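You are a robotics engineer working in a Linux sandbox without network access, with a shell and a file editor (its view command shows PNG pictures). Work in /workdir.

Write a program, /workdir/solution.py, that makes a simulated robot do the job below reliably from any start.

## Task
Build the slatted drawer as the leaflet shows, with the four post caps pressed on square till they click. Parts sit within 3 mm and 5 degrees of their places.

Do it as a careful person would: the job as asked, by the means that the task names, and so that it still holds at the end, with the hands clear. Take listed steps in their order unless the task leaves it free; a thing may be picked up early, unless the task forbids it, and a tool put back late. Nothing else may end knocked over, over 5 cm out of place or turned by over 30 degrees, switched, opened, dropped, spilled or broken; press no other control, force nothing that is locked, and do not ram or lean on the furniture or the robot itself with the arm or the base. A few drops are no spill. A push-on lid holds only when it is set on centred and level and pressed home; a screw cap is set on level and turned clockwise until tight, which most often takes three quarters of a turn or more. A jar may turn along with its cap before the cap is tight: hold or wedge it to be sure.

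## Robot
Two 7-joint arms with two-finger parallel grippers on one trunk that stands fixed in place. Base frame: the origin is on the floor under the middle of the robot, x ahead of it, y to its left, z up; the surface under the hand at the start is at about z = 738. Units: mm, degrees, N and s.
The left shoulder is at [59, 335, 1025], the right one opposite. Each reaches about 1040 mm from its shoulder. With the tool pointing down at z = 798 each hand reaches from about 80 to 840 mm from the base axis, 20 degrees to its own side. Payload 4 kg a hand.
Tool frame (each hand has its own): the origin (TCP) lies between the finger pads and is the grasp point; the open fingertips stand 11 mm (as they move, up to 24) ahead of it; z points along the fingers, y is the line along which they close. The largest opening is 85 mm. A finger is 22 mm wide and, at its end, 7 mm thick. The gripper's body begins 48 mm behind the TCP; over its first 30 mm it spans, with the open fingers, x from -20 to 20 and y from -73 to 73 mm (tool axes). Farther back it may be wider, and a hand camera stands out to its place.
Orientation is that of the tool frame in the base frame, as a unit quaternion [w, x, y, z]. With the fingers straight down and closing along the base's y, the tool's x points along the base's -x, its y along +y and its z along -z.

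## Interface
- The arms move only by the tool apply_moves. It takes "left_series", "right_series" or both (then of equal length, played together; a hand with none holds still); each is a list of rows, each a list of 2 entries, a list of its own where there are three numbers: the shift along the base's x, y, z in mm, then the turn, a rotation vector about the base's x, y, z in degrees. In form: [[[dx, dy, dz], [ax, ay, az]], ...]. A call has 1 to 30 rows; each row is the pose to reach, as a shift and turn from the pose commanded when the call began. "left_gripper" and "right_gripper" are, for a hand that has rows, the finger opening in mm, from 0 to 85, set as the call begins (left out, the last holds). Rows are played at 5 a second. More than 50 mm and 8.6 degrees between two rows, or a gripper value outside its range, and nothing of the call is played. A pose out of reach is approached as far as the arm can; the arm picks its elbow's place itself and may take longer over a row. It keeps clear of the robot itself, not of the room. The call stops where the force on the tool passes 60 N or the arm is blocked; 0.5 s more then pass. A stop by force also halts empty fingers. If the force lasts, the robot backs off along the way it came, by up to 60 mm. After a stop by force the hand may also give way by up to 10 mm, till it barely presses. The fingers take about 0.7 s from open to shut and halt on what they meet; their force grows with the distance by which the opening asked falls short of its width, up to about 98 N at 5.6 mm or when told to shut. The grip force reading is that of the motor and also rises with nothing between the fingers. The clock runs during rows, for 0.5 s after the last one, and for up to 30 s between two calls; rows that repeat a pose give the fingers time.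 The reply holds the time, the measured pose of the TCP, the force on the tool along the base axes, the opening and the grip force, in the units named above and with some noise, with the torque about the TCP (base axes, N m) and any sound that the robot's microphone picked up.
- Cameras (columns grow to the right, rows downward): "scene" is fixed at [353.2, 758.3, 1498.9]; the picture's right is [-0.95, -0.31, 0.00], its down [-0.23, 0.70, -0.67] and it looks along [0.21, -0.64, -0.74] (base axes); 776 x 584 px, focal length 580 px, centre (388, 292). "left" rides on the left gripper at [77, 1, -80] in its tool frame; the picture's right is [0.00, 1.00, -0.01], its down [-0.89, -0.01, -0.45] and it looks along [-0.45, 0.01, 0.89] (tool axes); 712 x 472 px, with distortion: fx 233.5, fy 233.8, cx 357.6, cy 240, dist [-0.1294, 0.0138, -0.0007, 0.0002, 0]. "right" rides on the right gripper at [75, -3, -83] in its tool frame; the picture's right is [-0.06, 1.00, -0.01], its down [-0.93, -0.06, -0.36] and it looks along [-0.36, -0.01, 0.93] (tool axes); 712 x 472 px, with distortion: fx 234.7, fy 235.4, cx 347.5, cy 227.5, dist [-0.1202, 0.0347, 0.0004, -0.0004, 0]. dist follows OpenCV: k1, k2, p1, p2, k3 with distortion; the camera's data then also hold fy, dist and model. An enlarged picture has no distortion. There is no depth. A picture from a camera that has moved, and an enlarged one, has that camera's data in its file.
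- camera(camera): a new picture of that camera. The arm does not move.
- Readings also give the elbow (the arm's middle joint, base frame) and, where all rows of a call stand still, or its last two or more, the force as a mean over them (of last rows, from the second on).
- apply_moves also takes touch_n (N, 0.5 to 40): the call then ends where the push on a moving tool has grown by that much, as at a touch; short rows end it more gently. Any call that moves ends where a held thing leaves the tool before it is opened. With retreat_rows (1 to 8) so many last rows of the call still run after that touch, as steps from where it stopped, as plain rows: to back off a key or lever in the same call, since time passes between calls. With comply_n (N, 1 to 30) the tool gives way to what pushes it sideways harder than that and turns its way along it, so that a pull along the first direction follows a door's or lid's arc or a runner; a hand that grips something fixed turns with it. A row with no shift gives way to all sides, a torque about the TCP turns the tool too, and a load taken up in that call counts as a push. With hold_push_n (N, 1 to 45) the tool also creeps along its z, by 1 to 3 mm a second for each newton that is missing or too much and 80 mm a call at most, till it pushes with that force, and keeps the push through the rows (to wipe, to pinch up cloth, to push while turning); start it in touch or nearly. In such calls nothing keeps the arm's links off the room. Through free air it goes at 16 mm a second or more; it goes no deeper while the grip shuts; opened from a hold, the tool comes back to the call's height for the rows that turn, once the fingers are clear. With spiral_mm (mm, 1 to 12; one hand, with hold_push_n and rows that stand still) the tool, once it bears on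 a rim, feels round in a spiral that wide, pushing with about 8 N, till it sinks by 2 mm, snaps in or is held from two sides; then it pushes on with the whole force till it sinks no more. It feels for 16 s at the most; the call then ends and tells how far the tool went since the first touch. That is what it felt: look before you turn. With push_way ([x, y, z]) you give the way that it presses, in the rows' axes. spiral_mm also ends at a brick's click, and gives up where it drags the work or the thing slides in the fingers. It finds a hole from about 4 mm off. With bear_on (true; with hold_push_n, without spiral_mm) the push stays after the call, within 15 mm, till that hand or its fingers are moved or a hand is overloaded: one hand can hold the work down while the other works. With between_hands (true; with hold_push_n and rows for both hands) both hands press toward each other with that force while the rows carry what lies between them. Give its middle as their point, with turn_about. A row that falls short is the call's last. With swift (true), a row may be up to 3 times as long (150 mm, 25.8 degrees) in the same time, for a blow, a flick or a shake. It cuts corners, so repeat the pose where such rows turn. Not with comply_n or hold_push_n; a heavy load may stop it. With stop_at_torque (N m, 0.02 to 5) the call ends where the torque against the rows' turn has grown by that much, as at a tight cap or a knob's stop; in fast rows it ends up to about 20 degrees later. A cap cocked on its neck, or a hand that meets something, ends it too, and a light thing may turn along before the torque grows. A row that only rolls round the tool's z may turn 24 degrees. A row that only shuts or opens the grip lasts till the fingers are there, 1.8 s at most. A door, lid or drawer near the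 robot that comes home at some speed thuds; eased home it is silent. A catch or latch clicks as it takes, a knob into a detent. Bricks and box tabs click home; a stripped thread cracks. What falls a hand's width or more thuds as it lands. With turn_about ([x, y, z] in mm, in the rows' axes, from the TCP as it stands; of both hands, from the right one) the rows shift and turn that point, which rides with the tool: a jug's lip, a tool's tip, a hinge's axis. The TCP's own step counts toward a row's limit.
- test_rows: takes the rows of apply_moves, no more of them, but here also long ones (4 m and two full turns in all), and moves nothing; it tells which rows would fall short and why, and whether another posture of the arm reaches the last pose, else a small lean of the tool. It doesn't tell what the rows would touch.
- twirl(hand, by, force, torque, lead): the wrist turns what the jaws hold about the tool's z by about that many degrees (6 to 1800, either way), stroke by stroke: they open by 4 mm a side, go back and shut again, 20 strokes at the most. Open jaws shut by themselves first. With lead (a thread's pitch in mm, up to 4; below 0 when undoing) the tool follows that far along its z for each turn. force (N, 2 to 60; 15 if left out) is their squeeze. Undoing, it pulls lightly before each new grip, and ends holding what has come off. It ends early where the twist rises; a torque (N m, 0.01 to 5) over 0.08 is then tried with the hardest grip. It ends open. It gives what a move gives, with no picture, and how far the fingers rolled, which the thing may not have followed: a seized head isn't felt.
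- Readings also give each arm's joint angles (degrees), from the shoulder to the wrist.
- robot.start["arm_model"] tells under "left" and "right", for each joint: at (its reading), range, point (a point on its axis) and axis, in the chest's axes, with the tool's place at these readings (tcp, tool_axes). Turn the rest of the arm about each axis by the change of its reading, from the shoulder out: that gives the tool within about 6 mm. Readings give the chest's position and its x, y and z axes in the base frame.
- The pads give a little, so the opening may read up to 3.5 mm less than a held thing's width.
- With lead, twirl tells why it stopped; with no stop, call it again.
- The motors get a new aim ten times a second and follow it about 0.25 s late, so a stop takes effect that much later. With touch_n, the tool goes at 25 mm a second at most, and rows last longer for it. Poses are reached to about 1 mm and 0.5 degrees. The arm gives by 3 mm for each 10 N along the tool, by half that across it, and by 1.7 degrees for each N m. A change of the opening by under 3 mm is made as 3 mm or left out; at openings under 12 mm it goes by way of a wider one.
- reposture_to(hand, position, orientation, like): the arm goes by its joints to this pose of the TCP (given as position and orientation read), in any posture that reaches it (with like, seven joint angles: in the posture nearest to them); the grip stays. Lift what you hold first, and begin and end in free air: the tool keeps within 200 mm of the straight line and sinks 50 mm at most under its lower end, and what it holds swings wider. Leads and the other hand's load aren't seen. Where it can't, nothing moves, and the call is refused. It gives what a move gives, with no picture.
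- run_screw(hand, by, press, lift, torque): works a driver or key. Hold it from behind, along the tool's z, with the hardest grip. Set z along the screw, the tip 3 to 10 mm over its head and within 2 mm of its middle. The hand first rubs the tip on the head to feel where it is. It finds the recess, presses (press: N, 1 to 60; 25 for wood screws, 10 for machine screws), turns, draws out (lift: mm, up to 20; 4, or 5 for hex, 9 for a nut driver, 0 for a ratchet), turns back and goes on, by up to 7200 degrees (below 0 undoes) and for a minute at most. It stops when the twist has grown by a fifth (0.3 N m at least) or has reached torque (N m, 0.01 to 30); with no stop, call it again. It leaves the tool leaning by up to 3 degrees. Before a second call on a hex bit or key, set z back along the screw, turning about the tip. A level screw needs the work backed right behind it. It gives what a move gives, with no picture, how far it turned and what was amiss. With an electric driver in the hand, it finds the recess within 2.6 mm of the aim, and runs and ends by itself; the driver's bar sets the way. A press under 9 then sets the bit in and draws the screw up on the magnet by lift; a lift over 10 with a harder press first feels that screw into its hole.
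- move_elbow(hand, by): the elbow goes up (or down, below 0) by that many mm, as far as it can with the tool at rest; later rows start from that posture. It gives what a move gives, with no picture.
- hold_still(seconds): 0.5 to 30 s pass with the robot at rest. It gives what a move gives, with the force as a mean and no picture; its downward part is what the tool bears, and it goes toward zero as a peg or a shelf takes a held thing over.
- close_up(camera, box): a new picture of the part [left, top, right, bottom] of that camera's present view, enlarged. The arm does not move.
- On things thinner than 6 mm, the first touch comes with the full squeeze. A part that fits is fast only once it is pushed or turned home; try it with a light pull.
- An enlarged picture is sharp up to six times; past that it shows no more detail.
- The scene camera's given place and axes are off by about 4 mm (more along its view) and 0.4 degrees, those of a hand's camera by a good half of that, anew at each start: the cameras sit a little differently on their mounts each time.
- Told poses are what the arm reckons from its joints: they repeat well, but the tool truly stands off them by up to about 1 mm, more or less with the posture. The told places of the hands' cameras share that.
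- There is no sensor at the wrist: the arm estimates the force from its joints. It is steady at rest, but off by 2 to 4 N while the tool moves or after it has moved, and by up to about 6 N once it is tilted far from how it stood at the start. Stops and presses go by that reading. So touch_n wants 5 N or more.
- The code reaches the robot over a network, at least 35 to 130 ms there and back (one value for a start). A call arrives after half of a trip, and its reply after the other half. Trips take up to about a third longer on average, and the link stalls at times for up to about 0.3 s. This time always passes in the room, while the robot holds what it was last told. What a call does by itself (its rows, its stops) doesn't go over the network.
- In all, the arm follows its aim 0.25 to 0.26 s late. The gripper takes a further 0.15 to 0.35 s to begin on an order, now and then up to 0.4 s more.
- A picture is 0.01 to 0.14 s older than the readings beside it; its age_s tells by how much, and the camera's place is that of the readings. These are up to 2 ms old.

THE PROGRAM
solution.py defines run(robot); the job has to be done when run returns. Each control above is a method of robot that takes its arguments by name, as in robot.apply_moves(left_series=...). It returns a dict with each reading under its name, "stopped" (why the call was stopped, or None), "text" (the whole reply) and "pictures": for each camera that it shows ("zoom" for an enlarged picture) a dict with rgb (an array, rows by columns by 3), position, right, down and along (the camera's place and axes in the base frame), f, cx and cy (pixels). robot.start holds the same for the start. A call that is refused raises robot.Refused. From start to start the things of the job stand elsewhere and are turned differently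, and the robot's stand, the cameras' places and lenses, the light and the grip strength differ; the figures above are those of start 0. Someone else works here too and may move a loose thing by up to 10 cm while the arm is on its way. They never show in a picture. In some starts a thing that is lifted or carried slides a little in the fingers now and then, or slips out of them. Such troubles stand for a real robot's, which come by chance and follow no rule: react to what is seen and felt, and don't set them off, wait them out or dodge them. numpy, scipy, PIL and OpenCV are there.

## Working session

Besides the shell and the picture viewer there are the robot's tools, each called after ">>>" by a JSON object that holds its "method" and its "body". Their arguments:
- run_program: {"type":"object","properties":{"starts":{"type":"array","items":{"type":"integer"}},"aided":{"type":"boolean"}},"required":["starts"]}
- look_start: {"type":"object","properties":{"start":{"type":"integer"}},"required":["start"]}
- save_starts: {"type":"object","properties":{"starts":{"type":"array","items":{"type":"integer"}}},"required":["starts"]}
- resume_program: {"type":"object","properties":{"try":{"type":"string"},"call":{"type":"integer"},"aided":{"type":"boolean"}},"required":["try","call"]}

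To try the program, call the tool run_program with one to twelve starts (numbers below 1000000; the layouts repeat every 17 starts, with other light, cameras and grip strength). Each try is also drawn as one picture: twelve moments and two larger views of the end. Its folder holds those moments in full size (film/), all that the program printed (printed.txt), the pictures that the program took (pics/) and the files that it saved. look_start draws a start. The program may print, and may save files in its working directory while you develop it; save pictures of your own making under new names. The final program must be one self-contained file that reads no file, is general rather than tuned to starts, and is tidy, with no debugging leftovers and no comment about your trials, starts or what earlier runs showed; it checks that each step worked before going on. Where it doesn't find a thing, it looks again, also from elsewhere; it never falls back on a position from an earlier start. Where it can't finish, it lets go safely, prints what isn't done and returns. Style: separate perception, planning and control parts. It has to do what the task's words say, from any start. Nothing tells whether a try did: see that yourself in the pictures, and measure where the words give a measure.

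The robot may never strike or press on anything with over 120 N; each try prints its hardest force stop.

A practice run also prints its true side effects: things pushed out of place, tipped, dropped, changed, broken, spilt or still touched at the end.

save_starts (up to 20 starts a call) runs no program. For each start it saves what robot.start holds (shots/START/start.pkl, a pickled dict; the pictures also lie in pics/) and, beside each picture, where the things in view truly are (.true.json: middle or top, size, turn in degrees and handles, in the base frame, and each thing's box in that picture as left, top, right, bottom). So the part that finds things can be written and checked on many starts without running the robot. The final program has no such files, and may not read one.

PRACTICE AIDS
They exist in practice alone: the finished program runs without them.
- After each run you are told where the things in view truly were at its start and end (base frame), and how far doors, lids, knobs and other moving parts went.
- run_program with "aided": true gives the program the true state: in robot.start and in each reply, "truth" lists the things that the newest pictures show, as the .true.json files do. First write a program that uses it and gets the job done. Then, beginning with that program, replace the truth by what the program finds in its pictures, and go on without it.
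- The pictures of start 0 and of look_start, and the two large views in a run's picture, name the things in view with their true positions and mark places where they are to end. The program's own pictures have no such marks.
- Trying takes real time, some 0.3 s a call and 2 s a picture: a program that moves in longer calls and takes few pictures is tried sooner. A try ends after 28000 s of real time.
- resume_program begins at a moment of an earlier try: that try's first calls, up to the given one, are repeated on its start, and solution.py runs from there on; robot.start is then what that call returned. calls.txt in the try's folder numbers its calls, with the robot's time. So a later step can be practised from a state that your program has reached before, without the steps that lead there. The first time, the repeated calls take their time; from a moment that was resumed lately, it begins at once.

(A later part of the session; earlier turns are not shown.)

>>> {"method": "run_program", "body": {"starts": [1021,1022,1023,1024,1025,1026,1027,1028,1029,1030]}}

```text
start 1021: the program ran to its end; ended at 913 s after 443 calls; force stops 0; side effects: none; picture: runs/056_start1021/film.png
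truly, at the start (base frame, mm): drawer bottom middle [581.0, 166.0, 746.0], turned -70.0 degrees; corner post middle [488.0, 8.0, 796.0], turned 11.0 degrees; corner post middle [498.0, -46.0, 796.0], turned -164.0 degrees; corner post middle [508.0, -99.0, 796.0], turned 7.0 degrees; corner post middle [518.0, -153.0, 796.0], turned 99.0 degrees; long slat middle [382.0, 415.0, 769.0], turned 104.0 degrees; long slat middle [413.0, 423.0, 769.0], turned 104.0 degrees; long slat middle [444.0, 431.0, 769.0], turned 104.0 degrees; long slat middle [475.0, 439.0, 769.0], turned -76.0 degrees; short slat middle [598.0, 427.0, 769.0], turned 96.0 degrees; short slat middle [630.0, 430.0, 769.0], turned 96.0 degrees; short slat middle [661.0, 433.0, 769.0], turned 96.0 degrees; short slat middle [693.0, 437.0, 769.0], turned 96.0 degrees; divider middle [726.0, 426.0, 793.0], turned 96.0 degrees; post cap middle [423.0, 184.0, 744.0], turned -98.0 degrees; post cap middle [607.0, -162.0, 744.0], turned 22.0 degrees
truly, at the end (base frame, mm): drawer bottom middle [583.0, 165.0, 746.0], turned -70.0 degrees; corner post middle [558.0, 41.0, 794.0], turned 20.0 degrees; corner post middle [484.0, 244.0, 794.0], turned -70.0 degrees; corner post middle [681.0, 85.0, 794.0], turned 110.0 degrees; corner post middle [608.0, 289.0, 794.0], turned -159.0 degrees; long slat middle [645.0, 187.0, 817.0], turned 110.0 degrees; long slat middle [521.0, 143.0, 817.0], turned 110.0 degrees; long slat middle [645.0, 187.0, 775.0], turned 110.0 degrees; long slat middle [521.0, 142.0, 775.0], turned -70.0 degrees; short slat middle [620.0, 63.0, 775.0], turned -160.0 degrees; short slat middle [546.0, 266.0, 775.0], turned -160.0 degrees; short slat middle [547.0, 266.0, 817.0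], turned -160.0 degrees; short slat middle [620.0, 63.0, 817.0], turned -160.0 degrees; divider middle [583.0, 165.0, 784.0], turned -160.0 degrees; post cap middle [484.0, 244.0, 846.0], turned -70.0 degrees; post cap middle [558.0, 41.0, 846.0], turned 19.0 degrees
The drawer is built, and all four caps have clicked.

start 1022: the program ran to its end; ended at 916 s after 437 calls; force stops 0; side effects: none; picture: runs/056_start1022/film.png
truly, at the start (base frame, mm): drawer bottom middle [443.0, 229.0, 745.0], turned -73.0 degrees; corner post middle [592.0, 51.0, 802.0], turned 178.0 degrees; corner post middle [594.0, -11.0, 802.0], turned 6.0 degrees; corner post middle [597.0, -73.0, 802.0], turned 2.0 degrees; corner post middle [599.0, -135.0, 802.0], turned 92.0 degrees; long slat middle [313.0, 510.0, 772.0], turned 89.0 degrees; long slat middle [350.0, 510.0, 772.0], turned 89.0 degrees; long slat middle [386.0, 509.0, 772.0], turned 89.0 degrees; long slat middle [422.0, 509.0, 772.0], turned 89.0 degrees; short slat middle [542.0, 537.0, 772.0], turned -47.0 degrees; short slat middle [568.0, 562.0, 772.0], turned 134.0 degrees; short slat middle [594.0, 588.0, 772.0], turned 134.0 degrees; short slat middle [621.0, 613.0, 772.0], turned 134.0 degrees; divider middle [647.0, 638.0, 799.0], turned 134.0 degrees; post cap middle [660.0, 174.0, 742.0], turned 105.0 degrees; post cap middle [747.0, -44.0, 742.0], turned -153.0 degrees
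truly, at the end (base frame, mm): drawer bottom middle [446.0, 231.0, 745.0], turned -73.0 degrees; corner post middle [554.0, 134.0, 800.0], turned 107.0 degrees; corner post middle [482.0, 371.0, 800.0], turned -163.0 degrees; corner post middle [338.0, 327.0, 800.0], turned -73.0 degrees; corner post middle [410.0, 91.0, 800.0], turned 17.0 degrees; long slat middle [518.0, 253.0, 827.0], turned -73.0 degrees; long slat middle [373.0, 209.0, 827.0], turned -73.0 degrees; long slat middle [518.0, 252.0, 778.0], turned -73.0 degrees; long slat middle [374.0, 208.0, 778.0], turned -73.0 degrees; short slat middle [409.0, 348.0, 778.0], turned 17.0 degrees; short slat middle [481.0, 112.0, 778.0], turned -163.0 degrees; short slat middle [410.0, 349.0, 827.0], turned -163.0 degrees; short slat middle [482.0, 113.0, 827.0], turned -163.0 degrees; divider middle [445.0, 231.0, 788.0], turned -163.0 degrees; post cap middle [482.0, 371.0, 859.0], turned -163.0 degrees; post cap middle [338.0, 327.0, 859.0], turned -73.0 degrees
The drawer is built, and all four caps have clicked.

start 1023: the program ran to its end; ended at 841 s after 422 calls; force stops 0; side effects: none; picture: runs/056_start1023/film.png
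truly, at the start (base frame, mm): drawer bottom middle [597.0, 38.0, 756.0], turned 5.0 degrees; corner post middle [621.0, -107.0, 810.0], turned 10.0 degrees; corner post middle [626.0, -166.0, 810.0], turned -86.0 degrees; corner post middle [630.0, -224.0, 810.0], turned -170.0 degrees; corner post middle [635.0, -283.0, 810.0], turned 8.0 degrees; long slat middle [414.0, 276.0, 782.0], turned 95.0 degrees; long slat middle [449.0, 279.0, 782.0], turned 95.0 degrees; long slat middle [483.0, 281.0, 782.0], turned 95.0 degrees; long slat middle [517.0, 284.0, 782.0], turned 95.0 degrees; short slat middle [587.0, 333.0, 782.0], turned 89.0 degrees; short slat middle [622.0, 332.0, 782.0], turned 88.0 degrees; short slat middle [656.0, 330.0, 782.0], turned 88.0 degrees; short slat middle [691.0, 329.0, 782.0], turned 88.0 degrees; divider middle [725.0, 328.0, 807.0], turned 88.0 degrees; post cap middle [515.0, -159.0, 754.0], turned 58.0 degrees; post cap middle [769.0, -247.0, 754.0], turned 49.0 degrees
truly, at the end (base frame, mm): drawer bottom middle [599.0, 36.0, 756.0], turned 5.0 degrees; corner post middle [722.0, -24.0, 808.0], turned 95.0 degrees; corner post middle [709.0, 117.0, 808.0], turned -175.0 degrees; corner post middle [490.0, -45.0, 808.0], turned 5.0 degrees; corner post middle [476.0, 96.0, 808.0], turned -84.0 degrees; long slat middle [606.0, -35.0, 833.0], turned 5.0 degrees; long slat middle [593.0, 107.0, 788.0], turned 5.0 degrees; long slat middle [606.0, -35.0, 788.0], turned 5.0 degrees; long slat middle [593.0, 107.0, 833.0], turned 5.0 degrees; short slat middle [715.0, 47.0, 788.0], turned 95.0 degrees; short slat middle [483.0, 25.0, 788.0], turned 95.0 degrees; short slat middle [715.0, 46.0, 833.0], turned -85.0 degrees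; short slat middle [483.0, 26.0, 833.0], turned 95.0 degrees; divider middle [599.0, 36.0, 797.0], turned 95.0 degrees; post cap middle [709.0, 117.0, 864.0], turned 5.0 degrees; post cap middle [722.0, -24.0, 864.0], turned 6.0 degrees
The drawer is built, and all four caps have clicked.

start 1024: the program ran to its end; ended at 903 s after 450 calls; force stops 0; side effects: none; picture: runs/056_start1024/film.png
truly, at the start (base frame, mm): drawer bottom middle [390.0, -53.0, 752.0], turned -92.0 degrees; corner post middle [492.0, -258.0, 809.0], turned -13.0 degrees; corner post middle [478.0, -318.0, 809.0], turned -103.0 degrees; corner post middle [464.0, -377.0, 809.0], turned 171.0 degrees; corner post middle [449.0, -437.0, 809.0], turned -16.0 degrees; long slat middle [319.0, 236.0, 779.0], turned 85.0 degrees; long slat middle [355.0, 233.0, 779.0], turned 85.0 degrees; long slat middle [391.0, 230.0, 779.0], turned -95.0 degrees; long slat middle [427.0, 226.0, 779.0], turned 85.0 degrees; short slat middle [519.0, 246.0, 779.0], turned 82.0 degrees; short slat middle [554.0, 241.0, 779.0], turned 82.0 degrees; short slat middle [590.0, 235.0, 779.0], turned 82.0 degrees; short slat middle [626.0, 230.0, 779.0], turned 82.0 degrees; divider middle [661.0, 225.0, 806.0], turned 82.0 degrees; post cap middle [302.0, -359.0, 750.0], turned 94.0 degrees; post cap middle [257.0, -265.0, 750.0], turned -178.0 degrees
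truly, at the end (base frame, mm): drawer bottom middle [392.0, -54.0, 752.0], turned -92.0 degrees; corner post middle [314.0, -174.0, 807.0], turned -2.0 degrees; corner post middle [321.0, 71.0, 807.0], turned -91.0 degrees; corner post middle [470.0, 66.0, 807.0], turned 178.0 degrees; corner post middle [463.0, -178.0, 807.0], turned 89.0 degrees; long slat middle [318.0, -52.0, 786.0], turned 88.0 degrees; long slat middle [466.0, -56.0, 786.0], turned 88.0 degrees; long slat middle [318.0, -51.0, 833.0], turned -92.0 degrees; long slat middle [467.0, -56.0, 833.0], turned 88.0 degrees; short slat middle [389.0, -176.0, 786.0], turned 178.0 degrees; short slat middle [396.0, 69.0, 786.0], turned 178.0 degrees; short slat middle [396.0, 68.0, 833.0], turned 179.0 degrees; short slat middle [388.0, -176.0, 833.0], turned 179.0 degrees; divider middle [392.0, -54.0, 795.0], turned 178.0 degrees; post cap middle [314.0, -174.0, 865.0], turned 179.0 degrees; post cap middle [321.0, 71.0, 865.0], turned -91.0 degrees
The drawer is built, and all four caps have clicked.

start 1025: the program ran to its end; ended at 901 s after 430 calls; force stops 0; side effects: none; picture: runs/056_start1025/film.png
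truly, at the start (base frame, mm): drawer bottom middle [519.0, 167.0, 739.0], turned -83.0 degrees; corner post middle [518.0, -40.0, 792.0], turned 4.0 degrees; corner post middle [522.0, -97.0, 792.0], turned -81.0 degrees; corner post middle [526.0, -155.0, 792.0], turned -82.0 degrees; corner post middle [530.0, -212.0, 792.0], turned 7.0 degrees; long slat middle [354.0, 484.0, 765.0], turned 74.0 degrees; long slat middle [386.0, 475.0, 765.0], turned 74.0 degrees; long slat middle [419.0, 466.0, 765.0], turned 74.0 degrees; long slat middle [451.0, 457.0, 765.0], turned 74.0 degrees; short slat middle [555.0, 473.0, 765.0], turned 85.0 degrees; short slat middle [589.0, 471.0, 765.0], turned 86.0 degrees; short slat middle [622.0, 469.0, 765.0], turned 86.0 degrees; short slat middle [656.0, 467.0, 765.0], turned 86.0 degrees; divider middle [689.0, 465.0, 789.0], turned 86.0 degrees; post cap middle [513.0, -294.0, 737.0], turned -134.0 degrees; post cap middle [682.0, 111.0, 737.0], turned -88.0 degrees
truly, at the end (base frame, mm): drawer bottom middle [525.0, 166.0, 739.0], turned -83.0 degrees; corner post middle [580.0, 288.0, 790.0], turned -173.0 degrees; corner post middle [442.0, 271.0, 790.0], turned -83.0 degrees; corner post middle [607.0, 61.0, 790.0], turned 96.0 degrees; corner post middle [470.0, 45.0, 790.0], turned 7.0 degrees; long slat middle [594.0, 174.0, 815.0], turned -83.0 degrees; long slat middle [456.0, 158.0, 815.0], turned -83.0 degrees; long slat middle [456.0, 158.0, 770.0], turned -83.0 degrees; long slat middle [594.0, 175.0, 770.0], turned -83.0 degrees; short slat middle [511.0, 279.0, 770.0], turned -173.0 degrees; short slat middle [539.0, 53.0, 770.0], turned -173.0 degrees; short slat middle [511.0, 280.0, 815.0],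 turned -173.0 degrees; short slat middle [538.0, 53.0, 815.0], turned -173.0 degrees; divider middle [525.0, 166.0, 779.0], turned -173.0 degrees; post cap middle [470.0, 45.0, 845.0], turned -173.0 degrees; post cap middle [580.0, 288.0, 845.0], turned 7.0 degrees
The drawer is built, and all four caps have clicked.

start 1026: the program ran to its end; ended at 925 s after 451 calls; force stops 0; side effects: none; picture: runs/056_start1026/film.png
truly, at the start (base frame, mm): drawer bottom middle [582.0, -73.0, 757.0], turned 170.0 degrees; corner post middle [490.0, -245.0, 809.0], turned -32.0 degrees; corner post middle [461.0, -293.0, 809.0], turned -122.0 degrees; corner post middle [431.0, -340.0, 809.0], turned -116.0 degrees; corner post middle [402.0, -387.0, 809.0], turned -127.0 degrees; long slat middle [375.0, 209.0, 782.0], turned 78.0 degrees; long slat middle [407.0, 202.0, 782.0], turned 78.0 degrees; long slat middle [439.0, 195.0, 782.0], turned 78.0 degrees; long slat middle [476.0, 210.0, 782.0], turned 78.0 degrees; short slat middle [590.0, 227.0, 782.0], turned 105.0 degrees; short slat middle [622.0, 235.0, 782.0], turned 105.0 degrees; short slat middle [653.0, 244.0, 782.0], turned 105.0 degrees; short slat middle [685.0, 253.0, 782.0], turned 105.0 degrees; divider middle [716.0, 261.0, 806.0], turned 105.0 degrees; post cap middle [301.0, -437.0, 756.0], turned -114.0 degrees; post cap middle [318.0, -77.0, 756.0], turned -170.0 degrees
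truly, at the end (base frame, mm): drawer bottom middle [584.0, -73.0, 757.0], turned 170.0 degrees; corner post middle [464.0, -121.0, 807.0], turned -10.0 degrees; corner post middle [487.0, 12.0, 807.0], turned -100.0 degrees; corner post middle [682.0, -159.0, 807.0], turned 80.0 degrees; corner post middle [705.0, -26.0, 807.0], turned 170.0 degrees; long slat middle [597.0, -7.0, 831.0], turned -10.0 degrees; long slat middle [596.0, -7.0, 788.0], turned 170.0 degrees; long slat middle [573.0, -140.0, 788.0], turned -10.0 degrees; long slat middle [573.0, -140.0, 831.0], turned -10.0 degrees; short slat middle [475.0, -55.0, 788.0], turned 80.0 degrees; short slat middle [693.0, -92.0, 788.0], turned 80.0 degrees; short slat middle [476.0, -55.0, 831.0], turned 80.0 degrees; short slat middle [694.0, -92.0, 831.0], turned 80.0 degrees; divider middle [584.0, -73.0, 796.0], turned 80.0 degrees; post cap middle [705.0, -26.0, 860.0], turned 80.0 degrees; post cap middle [464.0, -121.0, 860.0], turned 80.0 degrees
The drawer is built, and all four caps have clicked.

start 1027: the program ran to its end; ended at 847 s after 427 calls; force stops 0; side effects: none; picture: runs/056_start1027/film.png
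truly, at the start (base frame, mm): drawer bottom middle [564.0, 72.0, 753.0], turned 97.0 degrees; corner post middle [568.0, -106.0, 803.0], turned -7.0 degrees; corner post middle [558.0, -159.0, 803.0], turned -101.0 degrees; corner post middle [547.0, -213.0, 803.0], turned -103.0 degrees; corner post middle [537.0, -266.0, 803.0], turned -105.0 degrees; long slat middle [483.0, 373.0, 777.0], turned 68.0 degrees; long slat middle [512.0, 361.0, 777.0], turned 68.0 degrees; long slat middle [542.0, 349.0, 777.0], turned 68.0 degrees; long slat middle [572.0, 337.0, 777.0], turned 68.0 degrees; short slat middle [676.0, 318.0, 777.0], turned -66.0 degrees; short slat middle [705.0, 331.0, 777.0], turned 114.0 degrees; short slat middle [734.0, 344.0, 777.0], turned 114.0 degrees; short slat middle [763.0, 357.0, 777.0], turned 114.0 degrees; divider middle [792.0, 371.0, 800.0], turned -66.0 degrees; post cap middle [411.0, -118.0, 751.0], turned -154.0 degrees; post cap middle [327.0, -92.0, 751.0], turned -93.0 degrees
truly, at the end (base frame, mm): drawer bottom middle [564.0, 74.0, 753.0], turned 100.0 degrees; corner post middle [611.0, 191.0, 801.0], turned -170.0 degrees; corner post middle [481.0, 170.0, 801.0], turned -81.0 degrees; corner post middle [647.0, -22.0, 801.0], turned 99.0 degrees; corner post middle [517.0, -44.0, 801.0], turned 10.0 degrees; long slat middle [499.0, 63.0, 782.0], turned -80.0 degrees; long slat middle [629.0, 85.0, 782.0], turned -80.0 degrees; long slat middle [629.0, 85.0, 825.0], turned -80.0 degrees; long slat middle [499.0, 63.0, 825.0], turned -80.0 degrees; short slat middle [546.0, 181.0, 782.0], turned 9.0 degrees; short slat middle [582.0, -33.0, 782.0], turned -170.0 degrees; short slat middle [582.0, -33.0,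 825.0], turned -170.0 degrees; short slat middle [546.0, 181.0, 825.0], turned 9.0 degrees; divider middle [564.0, 74.0, 791.0], turned 10.0 degrees; post cap middle [611.0, 191.0, 853.0], turned -80.0 degrees; post cap middle [517.0, -44.0, 853.0], turned -170.0 degrees
The drawer is built, and all four caps have clicked.

start 1028: the program ran to its end; ended at 862 s after 421 calls; force stops 0; side effects: none; picture: runs/056_start1028/film.png
truly, at the start (base frame, mm): drawer bottom middle [435.0, 106.0, 740.0], turned -180.0 degrees; corner post middle [478.0, -82.0, 794.0], turned 40.0 degrees; corner post middle [516.0, -127.0, 794.0], turned 135.0 degrees; corner post middle [554.0, -172.0, 794.0], turned 37.0 degrees; corner post middle [591.0, -217.0, 794.0], turned 134.0 degrees; long slat middle [308.0, 368.0, 766.0], turned 66.0 degrees; long slat middle [340.0, 354.0, 766.0], turned 66.0 degrees; long slat middle [372.0, 340.0, 766.0], turned 66.0 degrees; long slat middle [403.0, 327.0, 766.0], turned 66.0 degrees; short slat middle [515.0, 356.0, 766.0], turned 68.0 degrees; short slat middle [547.0, 343.0, 766.0], turned 68.0 degrees; short slat middle [578.0, 330.0, 766.0], turned 68.0 degrees; short slat middle [610.0, 317.0, 766.0], turned 68.0 degrees; divider middle [642.0, 304.0, 791.0], turned 68.0 degrees; post cap middle [407.0, -115.0, 738.0], turned -108.0 degrees; post cap middle [313.0, -217.0, 738.0], turned -90.0 degrees
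truly, at the end (base frame, mm): drawer bottom middle [434.0, 106.0, 740.0], turned -180.0 degrees; corner post middle [550.0, 178.0, 792.0], turned -180.0 degrees; corner post middle [551.0, 35.0, 792.0], turned 90.0 degrees; corner post middle [318.0, 34.0, 792.0], turned 0.0 degrees; corner post middle [317.0, 176.0, 792.0], turned -89.0 degrees; long slat middle [434.0, 177.0, 817.0], turned 0.0 degrees; long slat middle [435.0, 35.0, 817.0], turned 0.0 degrees; long slat middle [433.0, 177.0, 772.0], turned 0.0 degrees; long slat middle [434.0, 34.0, 772.0], turned 0.0 degrees; short slat middle [551.0, 106.0, 772.0], turned -90.0 degrees; short slat middle [317.0, 105.0, 772.0], turned -90.0 degrees; short slat middle [318.0, 105.0, 817.0], turned -90.0 degrees; short slat middle [551.0, 107.0, 817.0], turned -90.0 degrees; divider middle [434.0, 106.0, 781.0], turned -90.0 degrees; post cap middle [550.0, 178.0, 848.0], turned -90.0 degrees; post cap middle [318.0, 34.0, 848.0], turned -90.0 degrees
The drawer is built, and all four caps have clicked.

start 1029: the program ran to its end; ended at 883 s after 448 calls; force stops 0; side effects: none; picture: runs/056_start1029/film.png
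truly, at the start (base frame, mm): drawer bottom middle [572.0, 83.0, 746.0], turned -96.0 degrees; corner post middle [604.0, -214.0, 798.0], turned 127.0 degrees; corner post middle [637.0, -259.0, 798.0], turned 34.0 degrees; corner post middle [670.0, -305.0, 798.0], turned 121.0 degrees; corner post middle [704.0, -351.0, 798.0], turned 132.0 degrees; long slat middle [409.0, 439.0, 771.0], turned 81.0 degrees; long slat middle [442.0, 434.0, 771.0], turned 81.0 degrees; long slat middle [475.0, 429.0, 771.0], turned 81.0 degrees; long slat middle [508.0, 424.0, 771.0], turned 81.0 degrees; short slat middle [612.0, 401.0, 771.0], turned 77.0 degrees; short slat middle [644.0, 394.0, 771.0], turned 77.0 degrees; short slat middle [677.0, 386.0, 771.0], turned -104.0 degrees; short slat middle [709.0, 379.0, 771.0], turned 77.0 degrees; divider middle [741.0, 372.0, 795.0], turned 77.0 degrees; post cap middle [678.0, -19.0, 744.0], turned -102.0 degrees; post cap middle [440.0, -238.0, 744.0], turned 63.0 degrees
truly, at the end (base frame, mm): drawer bottom middle [571.0, 84.0, 746.0], turned -95.0 degrees; corner post middle [649.0, 189.0, 796.0], turned 175.0 degrees; corner post middle [628.0, -34.0, 796.0], turned 85.0 degrees; corner post middle [492.0, -21.0, 796.0], turned -5.0 degrees; corner post middle [513.0, 202.0, 796.0], turned -95.0 degrees; long slat middle [639.0, 78.0, 821.0], turned 85.0 degrees; long slat middle [639.0, 77.0, 777.0], turned 85.0 degrees; long slat middle [503.0, 90.0, 777.0], turned -95.0 degrees; long slat middle [503.0, 90.0, 821.0], turned -95.0 degrees; short slat middle [582.0, 196.0, 777.0], turned 175.0 degrees; short slat middle [560.0, -28.0, 777.0], turned 175.0 degrees; short slat middle [581.0, 196.0, 821.0],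 turned -5.0 degrees; short slat middle [561.0, -28.0, 821.0], turned 175.0 degrees; divider middle [571.0, 84.0, 786.0], turned 175.0 degrees; post cap middle [628.0, -34.0, 850.0], turned 85.0 degrees; post cap middle [649.0, 189.0, 850.0], turned 85.0 degrees
The drawer is built, and all four caps have clicked.

start 1030: the program ran to its end; ended at 908 s after 470 calls; force stops 0; side effects: none; picture: runs/056_start1030/film.png
truly, at the start (base frame, mm): drawer bottom middle [583.0, 38.0, 746.0], turned -102.0 degrees; corner post middle [639.0, -201.0, 796.0], turned -19.0 degrees; corner post middle [625.0, -254.0, 796.0], turned -15.0 degrees; corner post middle [610.0, -306.0, 796.0], turned 159.0 degrees; corner post middle [596.0, -359.0, 796.0], turned -110.0 degrees; long slat middle [382.0, 342.0, 770.0], turned 82.0 degrees; long slat middle [414.0, 338.0, 770.0], turned 82.0 degrees; long slat middle [446.0, 333.0, 770.0], turned 82.0 degrees; long slat middle [477.0, 329.0, 770.0], turned 82.0 degrees; short slat middle [600.0, 335.0, 770.0], turned 97.0 degrees; short slat middle [632.0, 339.0, 770.0], turned 97.0 degrees; short slat middle [664.0, 342.0, 770.0], turned 97.0 degrees; short slat middle [695.0, 346.0, 770.0], turned 97.0 degrees; divider middle [727.0, 350.0, 793.0], turned 97.0 degrees; post cap middle [434.0, 76.0, 744.0], turned -145.0 degrees; post cap middle [739.0, -440.0, 744.0], turned 173.0 degrees
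truly, at the end (base frame, mm): drawer bottom middle [584.0, 37.0, 746.0], turned -103.0 degrees; corner post middle [495.0, -53.0, 794.0], turned -13.0 degrees; corner post middle [544.0, 158.0, 794.0], turned -103.0 degrees; corner post middle [672.0, 128.0, 794.0], turned 167.0 degrees; corner post middle [623.0, -82.0, 794.0], turned 76.0 degrees; long slat middle [648.0, 23.0, 818.0], turned 77.0 degrees; long slat middle [520.0, 52.0, 818.0], turned 77.0 degrees; long slat middle [520.0, 52.0, 776.0], turned 77.0 degrees; long slat middle [648.0, 22.0, 776.0], turned 77.0 degrees; short slat middle [560.0, -68.0, 776.0], turned 167.0 degrees; short slat middle [608.0, 143.0, 776.0], turned 167.0 degrees; short slat middle [559.0, -68.0, 818.0], turned 167.0 degrees; short slat middle [609.0, 143.0, 818.0], turned 167.0 degrees; divider middle [584.0, 37.0, 784.0], turned 167.0 degrees; post cap middle [672.0, 128.0, 846.0], turned -103.0 degrees; post cap middle [495.0, -53.0, 846.0], turned -102.0 degrees
The drawer is built, and all four caps have clicked.
```

```bash
cd /workdir; ls runs | tail -15; ls runs/056_start1021 runs/056_start1021/film; ls runs/056_start1021/pics | tail -8; for d in runs/056_*; do echo $d; tail -3 $d/printed.txt; done; sed -n 1,60p dev/lib.py
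```

```text
055_start388
055_start389
055_start390
055_start391
055_start392
056_start1021
056_start1022
056_start1023
056_start1024
056_start1025
056_start1026
056_start1027
056_start1028
056_start1029
056_start1030
runs/056_start1021:
calls.txt
film
film.png
pics
printed.txt
solution.py

runs/056_start1021/film:
00_0s.png
01_29s.png
02_74s.png
03_101s.png
04_164s.png
05_205s.png
06_287s.png
07_360s.png
08_502s.png
09_623s.png
10_821s.png
11_913s.png
486_zoom.json
486_zoom.png
488_zoom.json
488_zoom.png
490_zoom.json
490_zoom.png
492_zoom.json
492_zoom.png
runs/056_start1021
The drawer is built, and all four caps have clicked.
runs/056_start1022
The drawer is built, and all four caps have clicked.
runs/056_start1023
The drawer is built, and all four caps have clicked.
runs/056_start1024
The drawer is built, and all four caps have clicked.
runs/056_start1025
The drawer is built, and all four caps have clicked.
runs/056_start1026
The drawer is built, and all four caps have clicked.
runs/056_start1027
The drawer is built, and all four caps have clicked.
runs/056_start1028
The drawer is built, and all four caps have clicked.
runs/056_start1029
The drawer is built, and all four caps have clicked.
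runs/056_start1030
The drawer is built, and all four caps have clicked.
import glob,sys,pickle,time,os
def DEBUG(*a):
    if os.environ.get('V'): print('   ',*a)
for f in sorted(glob.glob('/workdir/src/*.py')): exec(compile(open(f).read(),f,'exec'))
from PIL import Image
def draw(view,bodies,others=(),k=1):
    im=cv2.resize((255*(view.rgb/255)**.8).astype('u1'),None,fx=k,fy=k,interpolation=cv2.INTER_CUBIC)
    if not bodies: return im
    rows,_=edge_points(bodies,2.0);sight=unit(view.pose[:3,3]-rows[:,:3])
    ok=np.maximum((rows[:,6:9]*sight).sum(1),(rows[:,9:12]*sight).sum(1))>0
    P=rows[ok,:3];P=P[view.shows(P,[b for o in [*bodies,*others] for b in o.boxes()])]
    for u,v in ((view.pixels(P)+.5)*k-.5).round().astype(int): im[v,u]=(0,255,255)
    return im
def mont(ims,nc,w,out='dev/m.jpg'):
    h=int(w*ims[0].shape[0]/ims[0].shape[1]);ims=[cv2.resize(i,(w,h),interpolation=cv2.INTER_AREA) if i.shape[1]!=w else i for i in ims]
    while len(ims)%nc: ims.append(ims[0]*0)
    Image.fromarray(np.vstack([np.hstack(ims[i:i+nc]) for i in range(0,len(ims),nc)])).save(out,quality=92)
```

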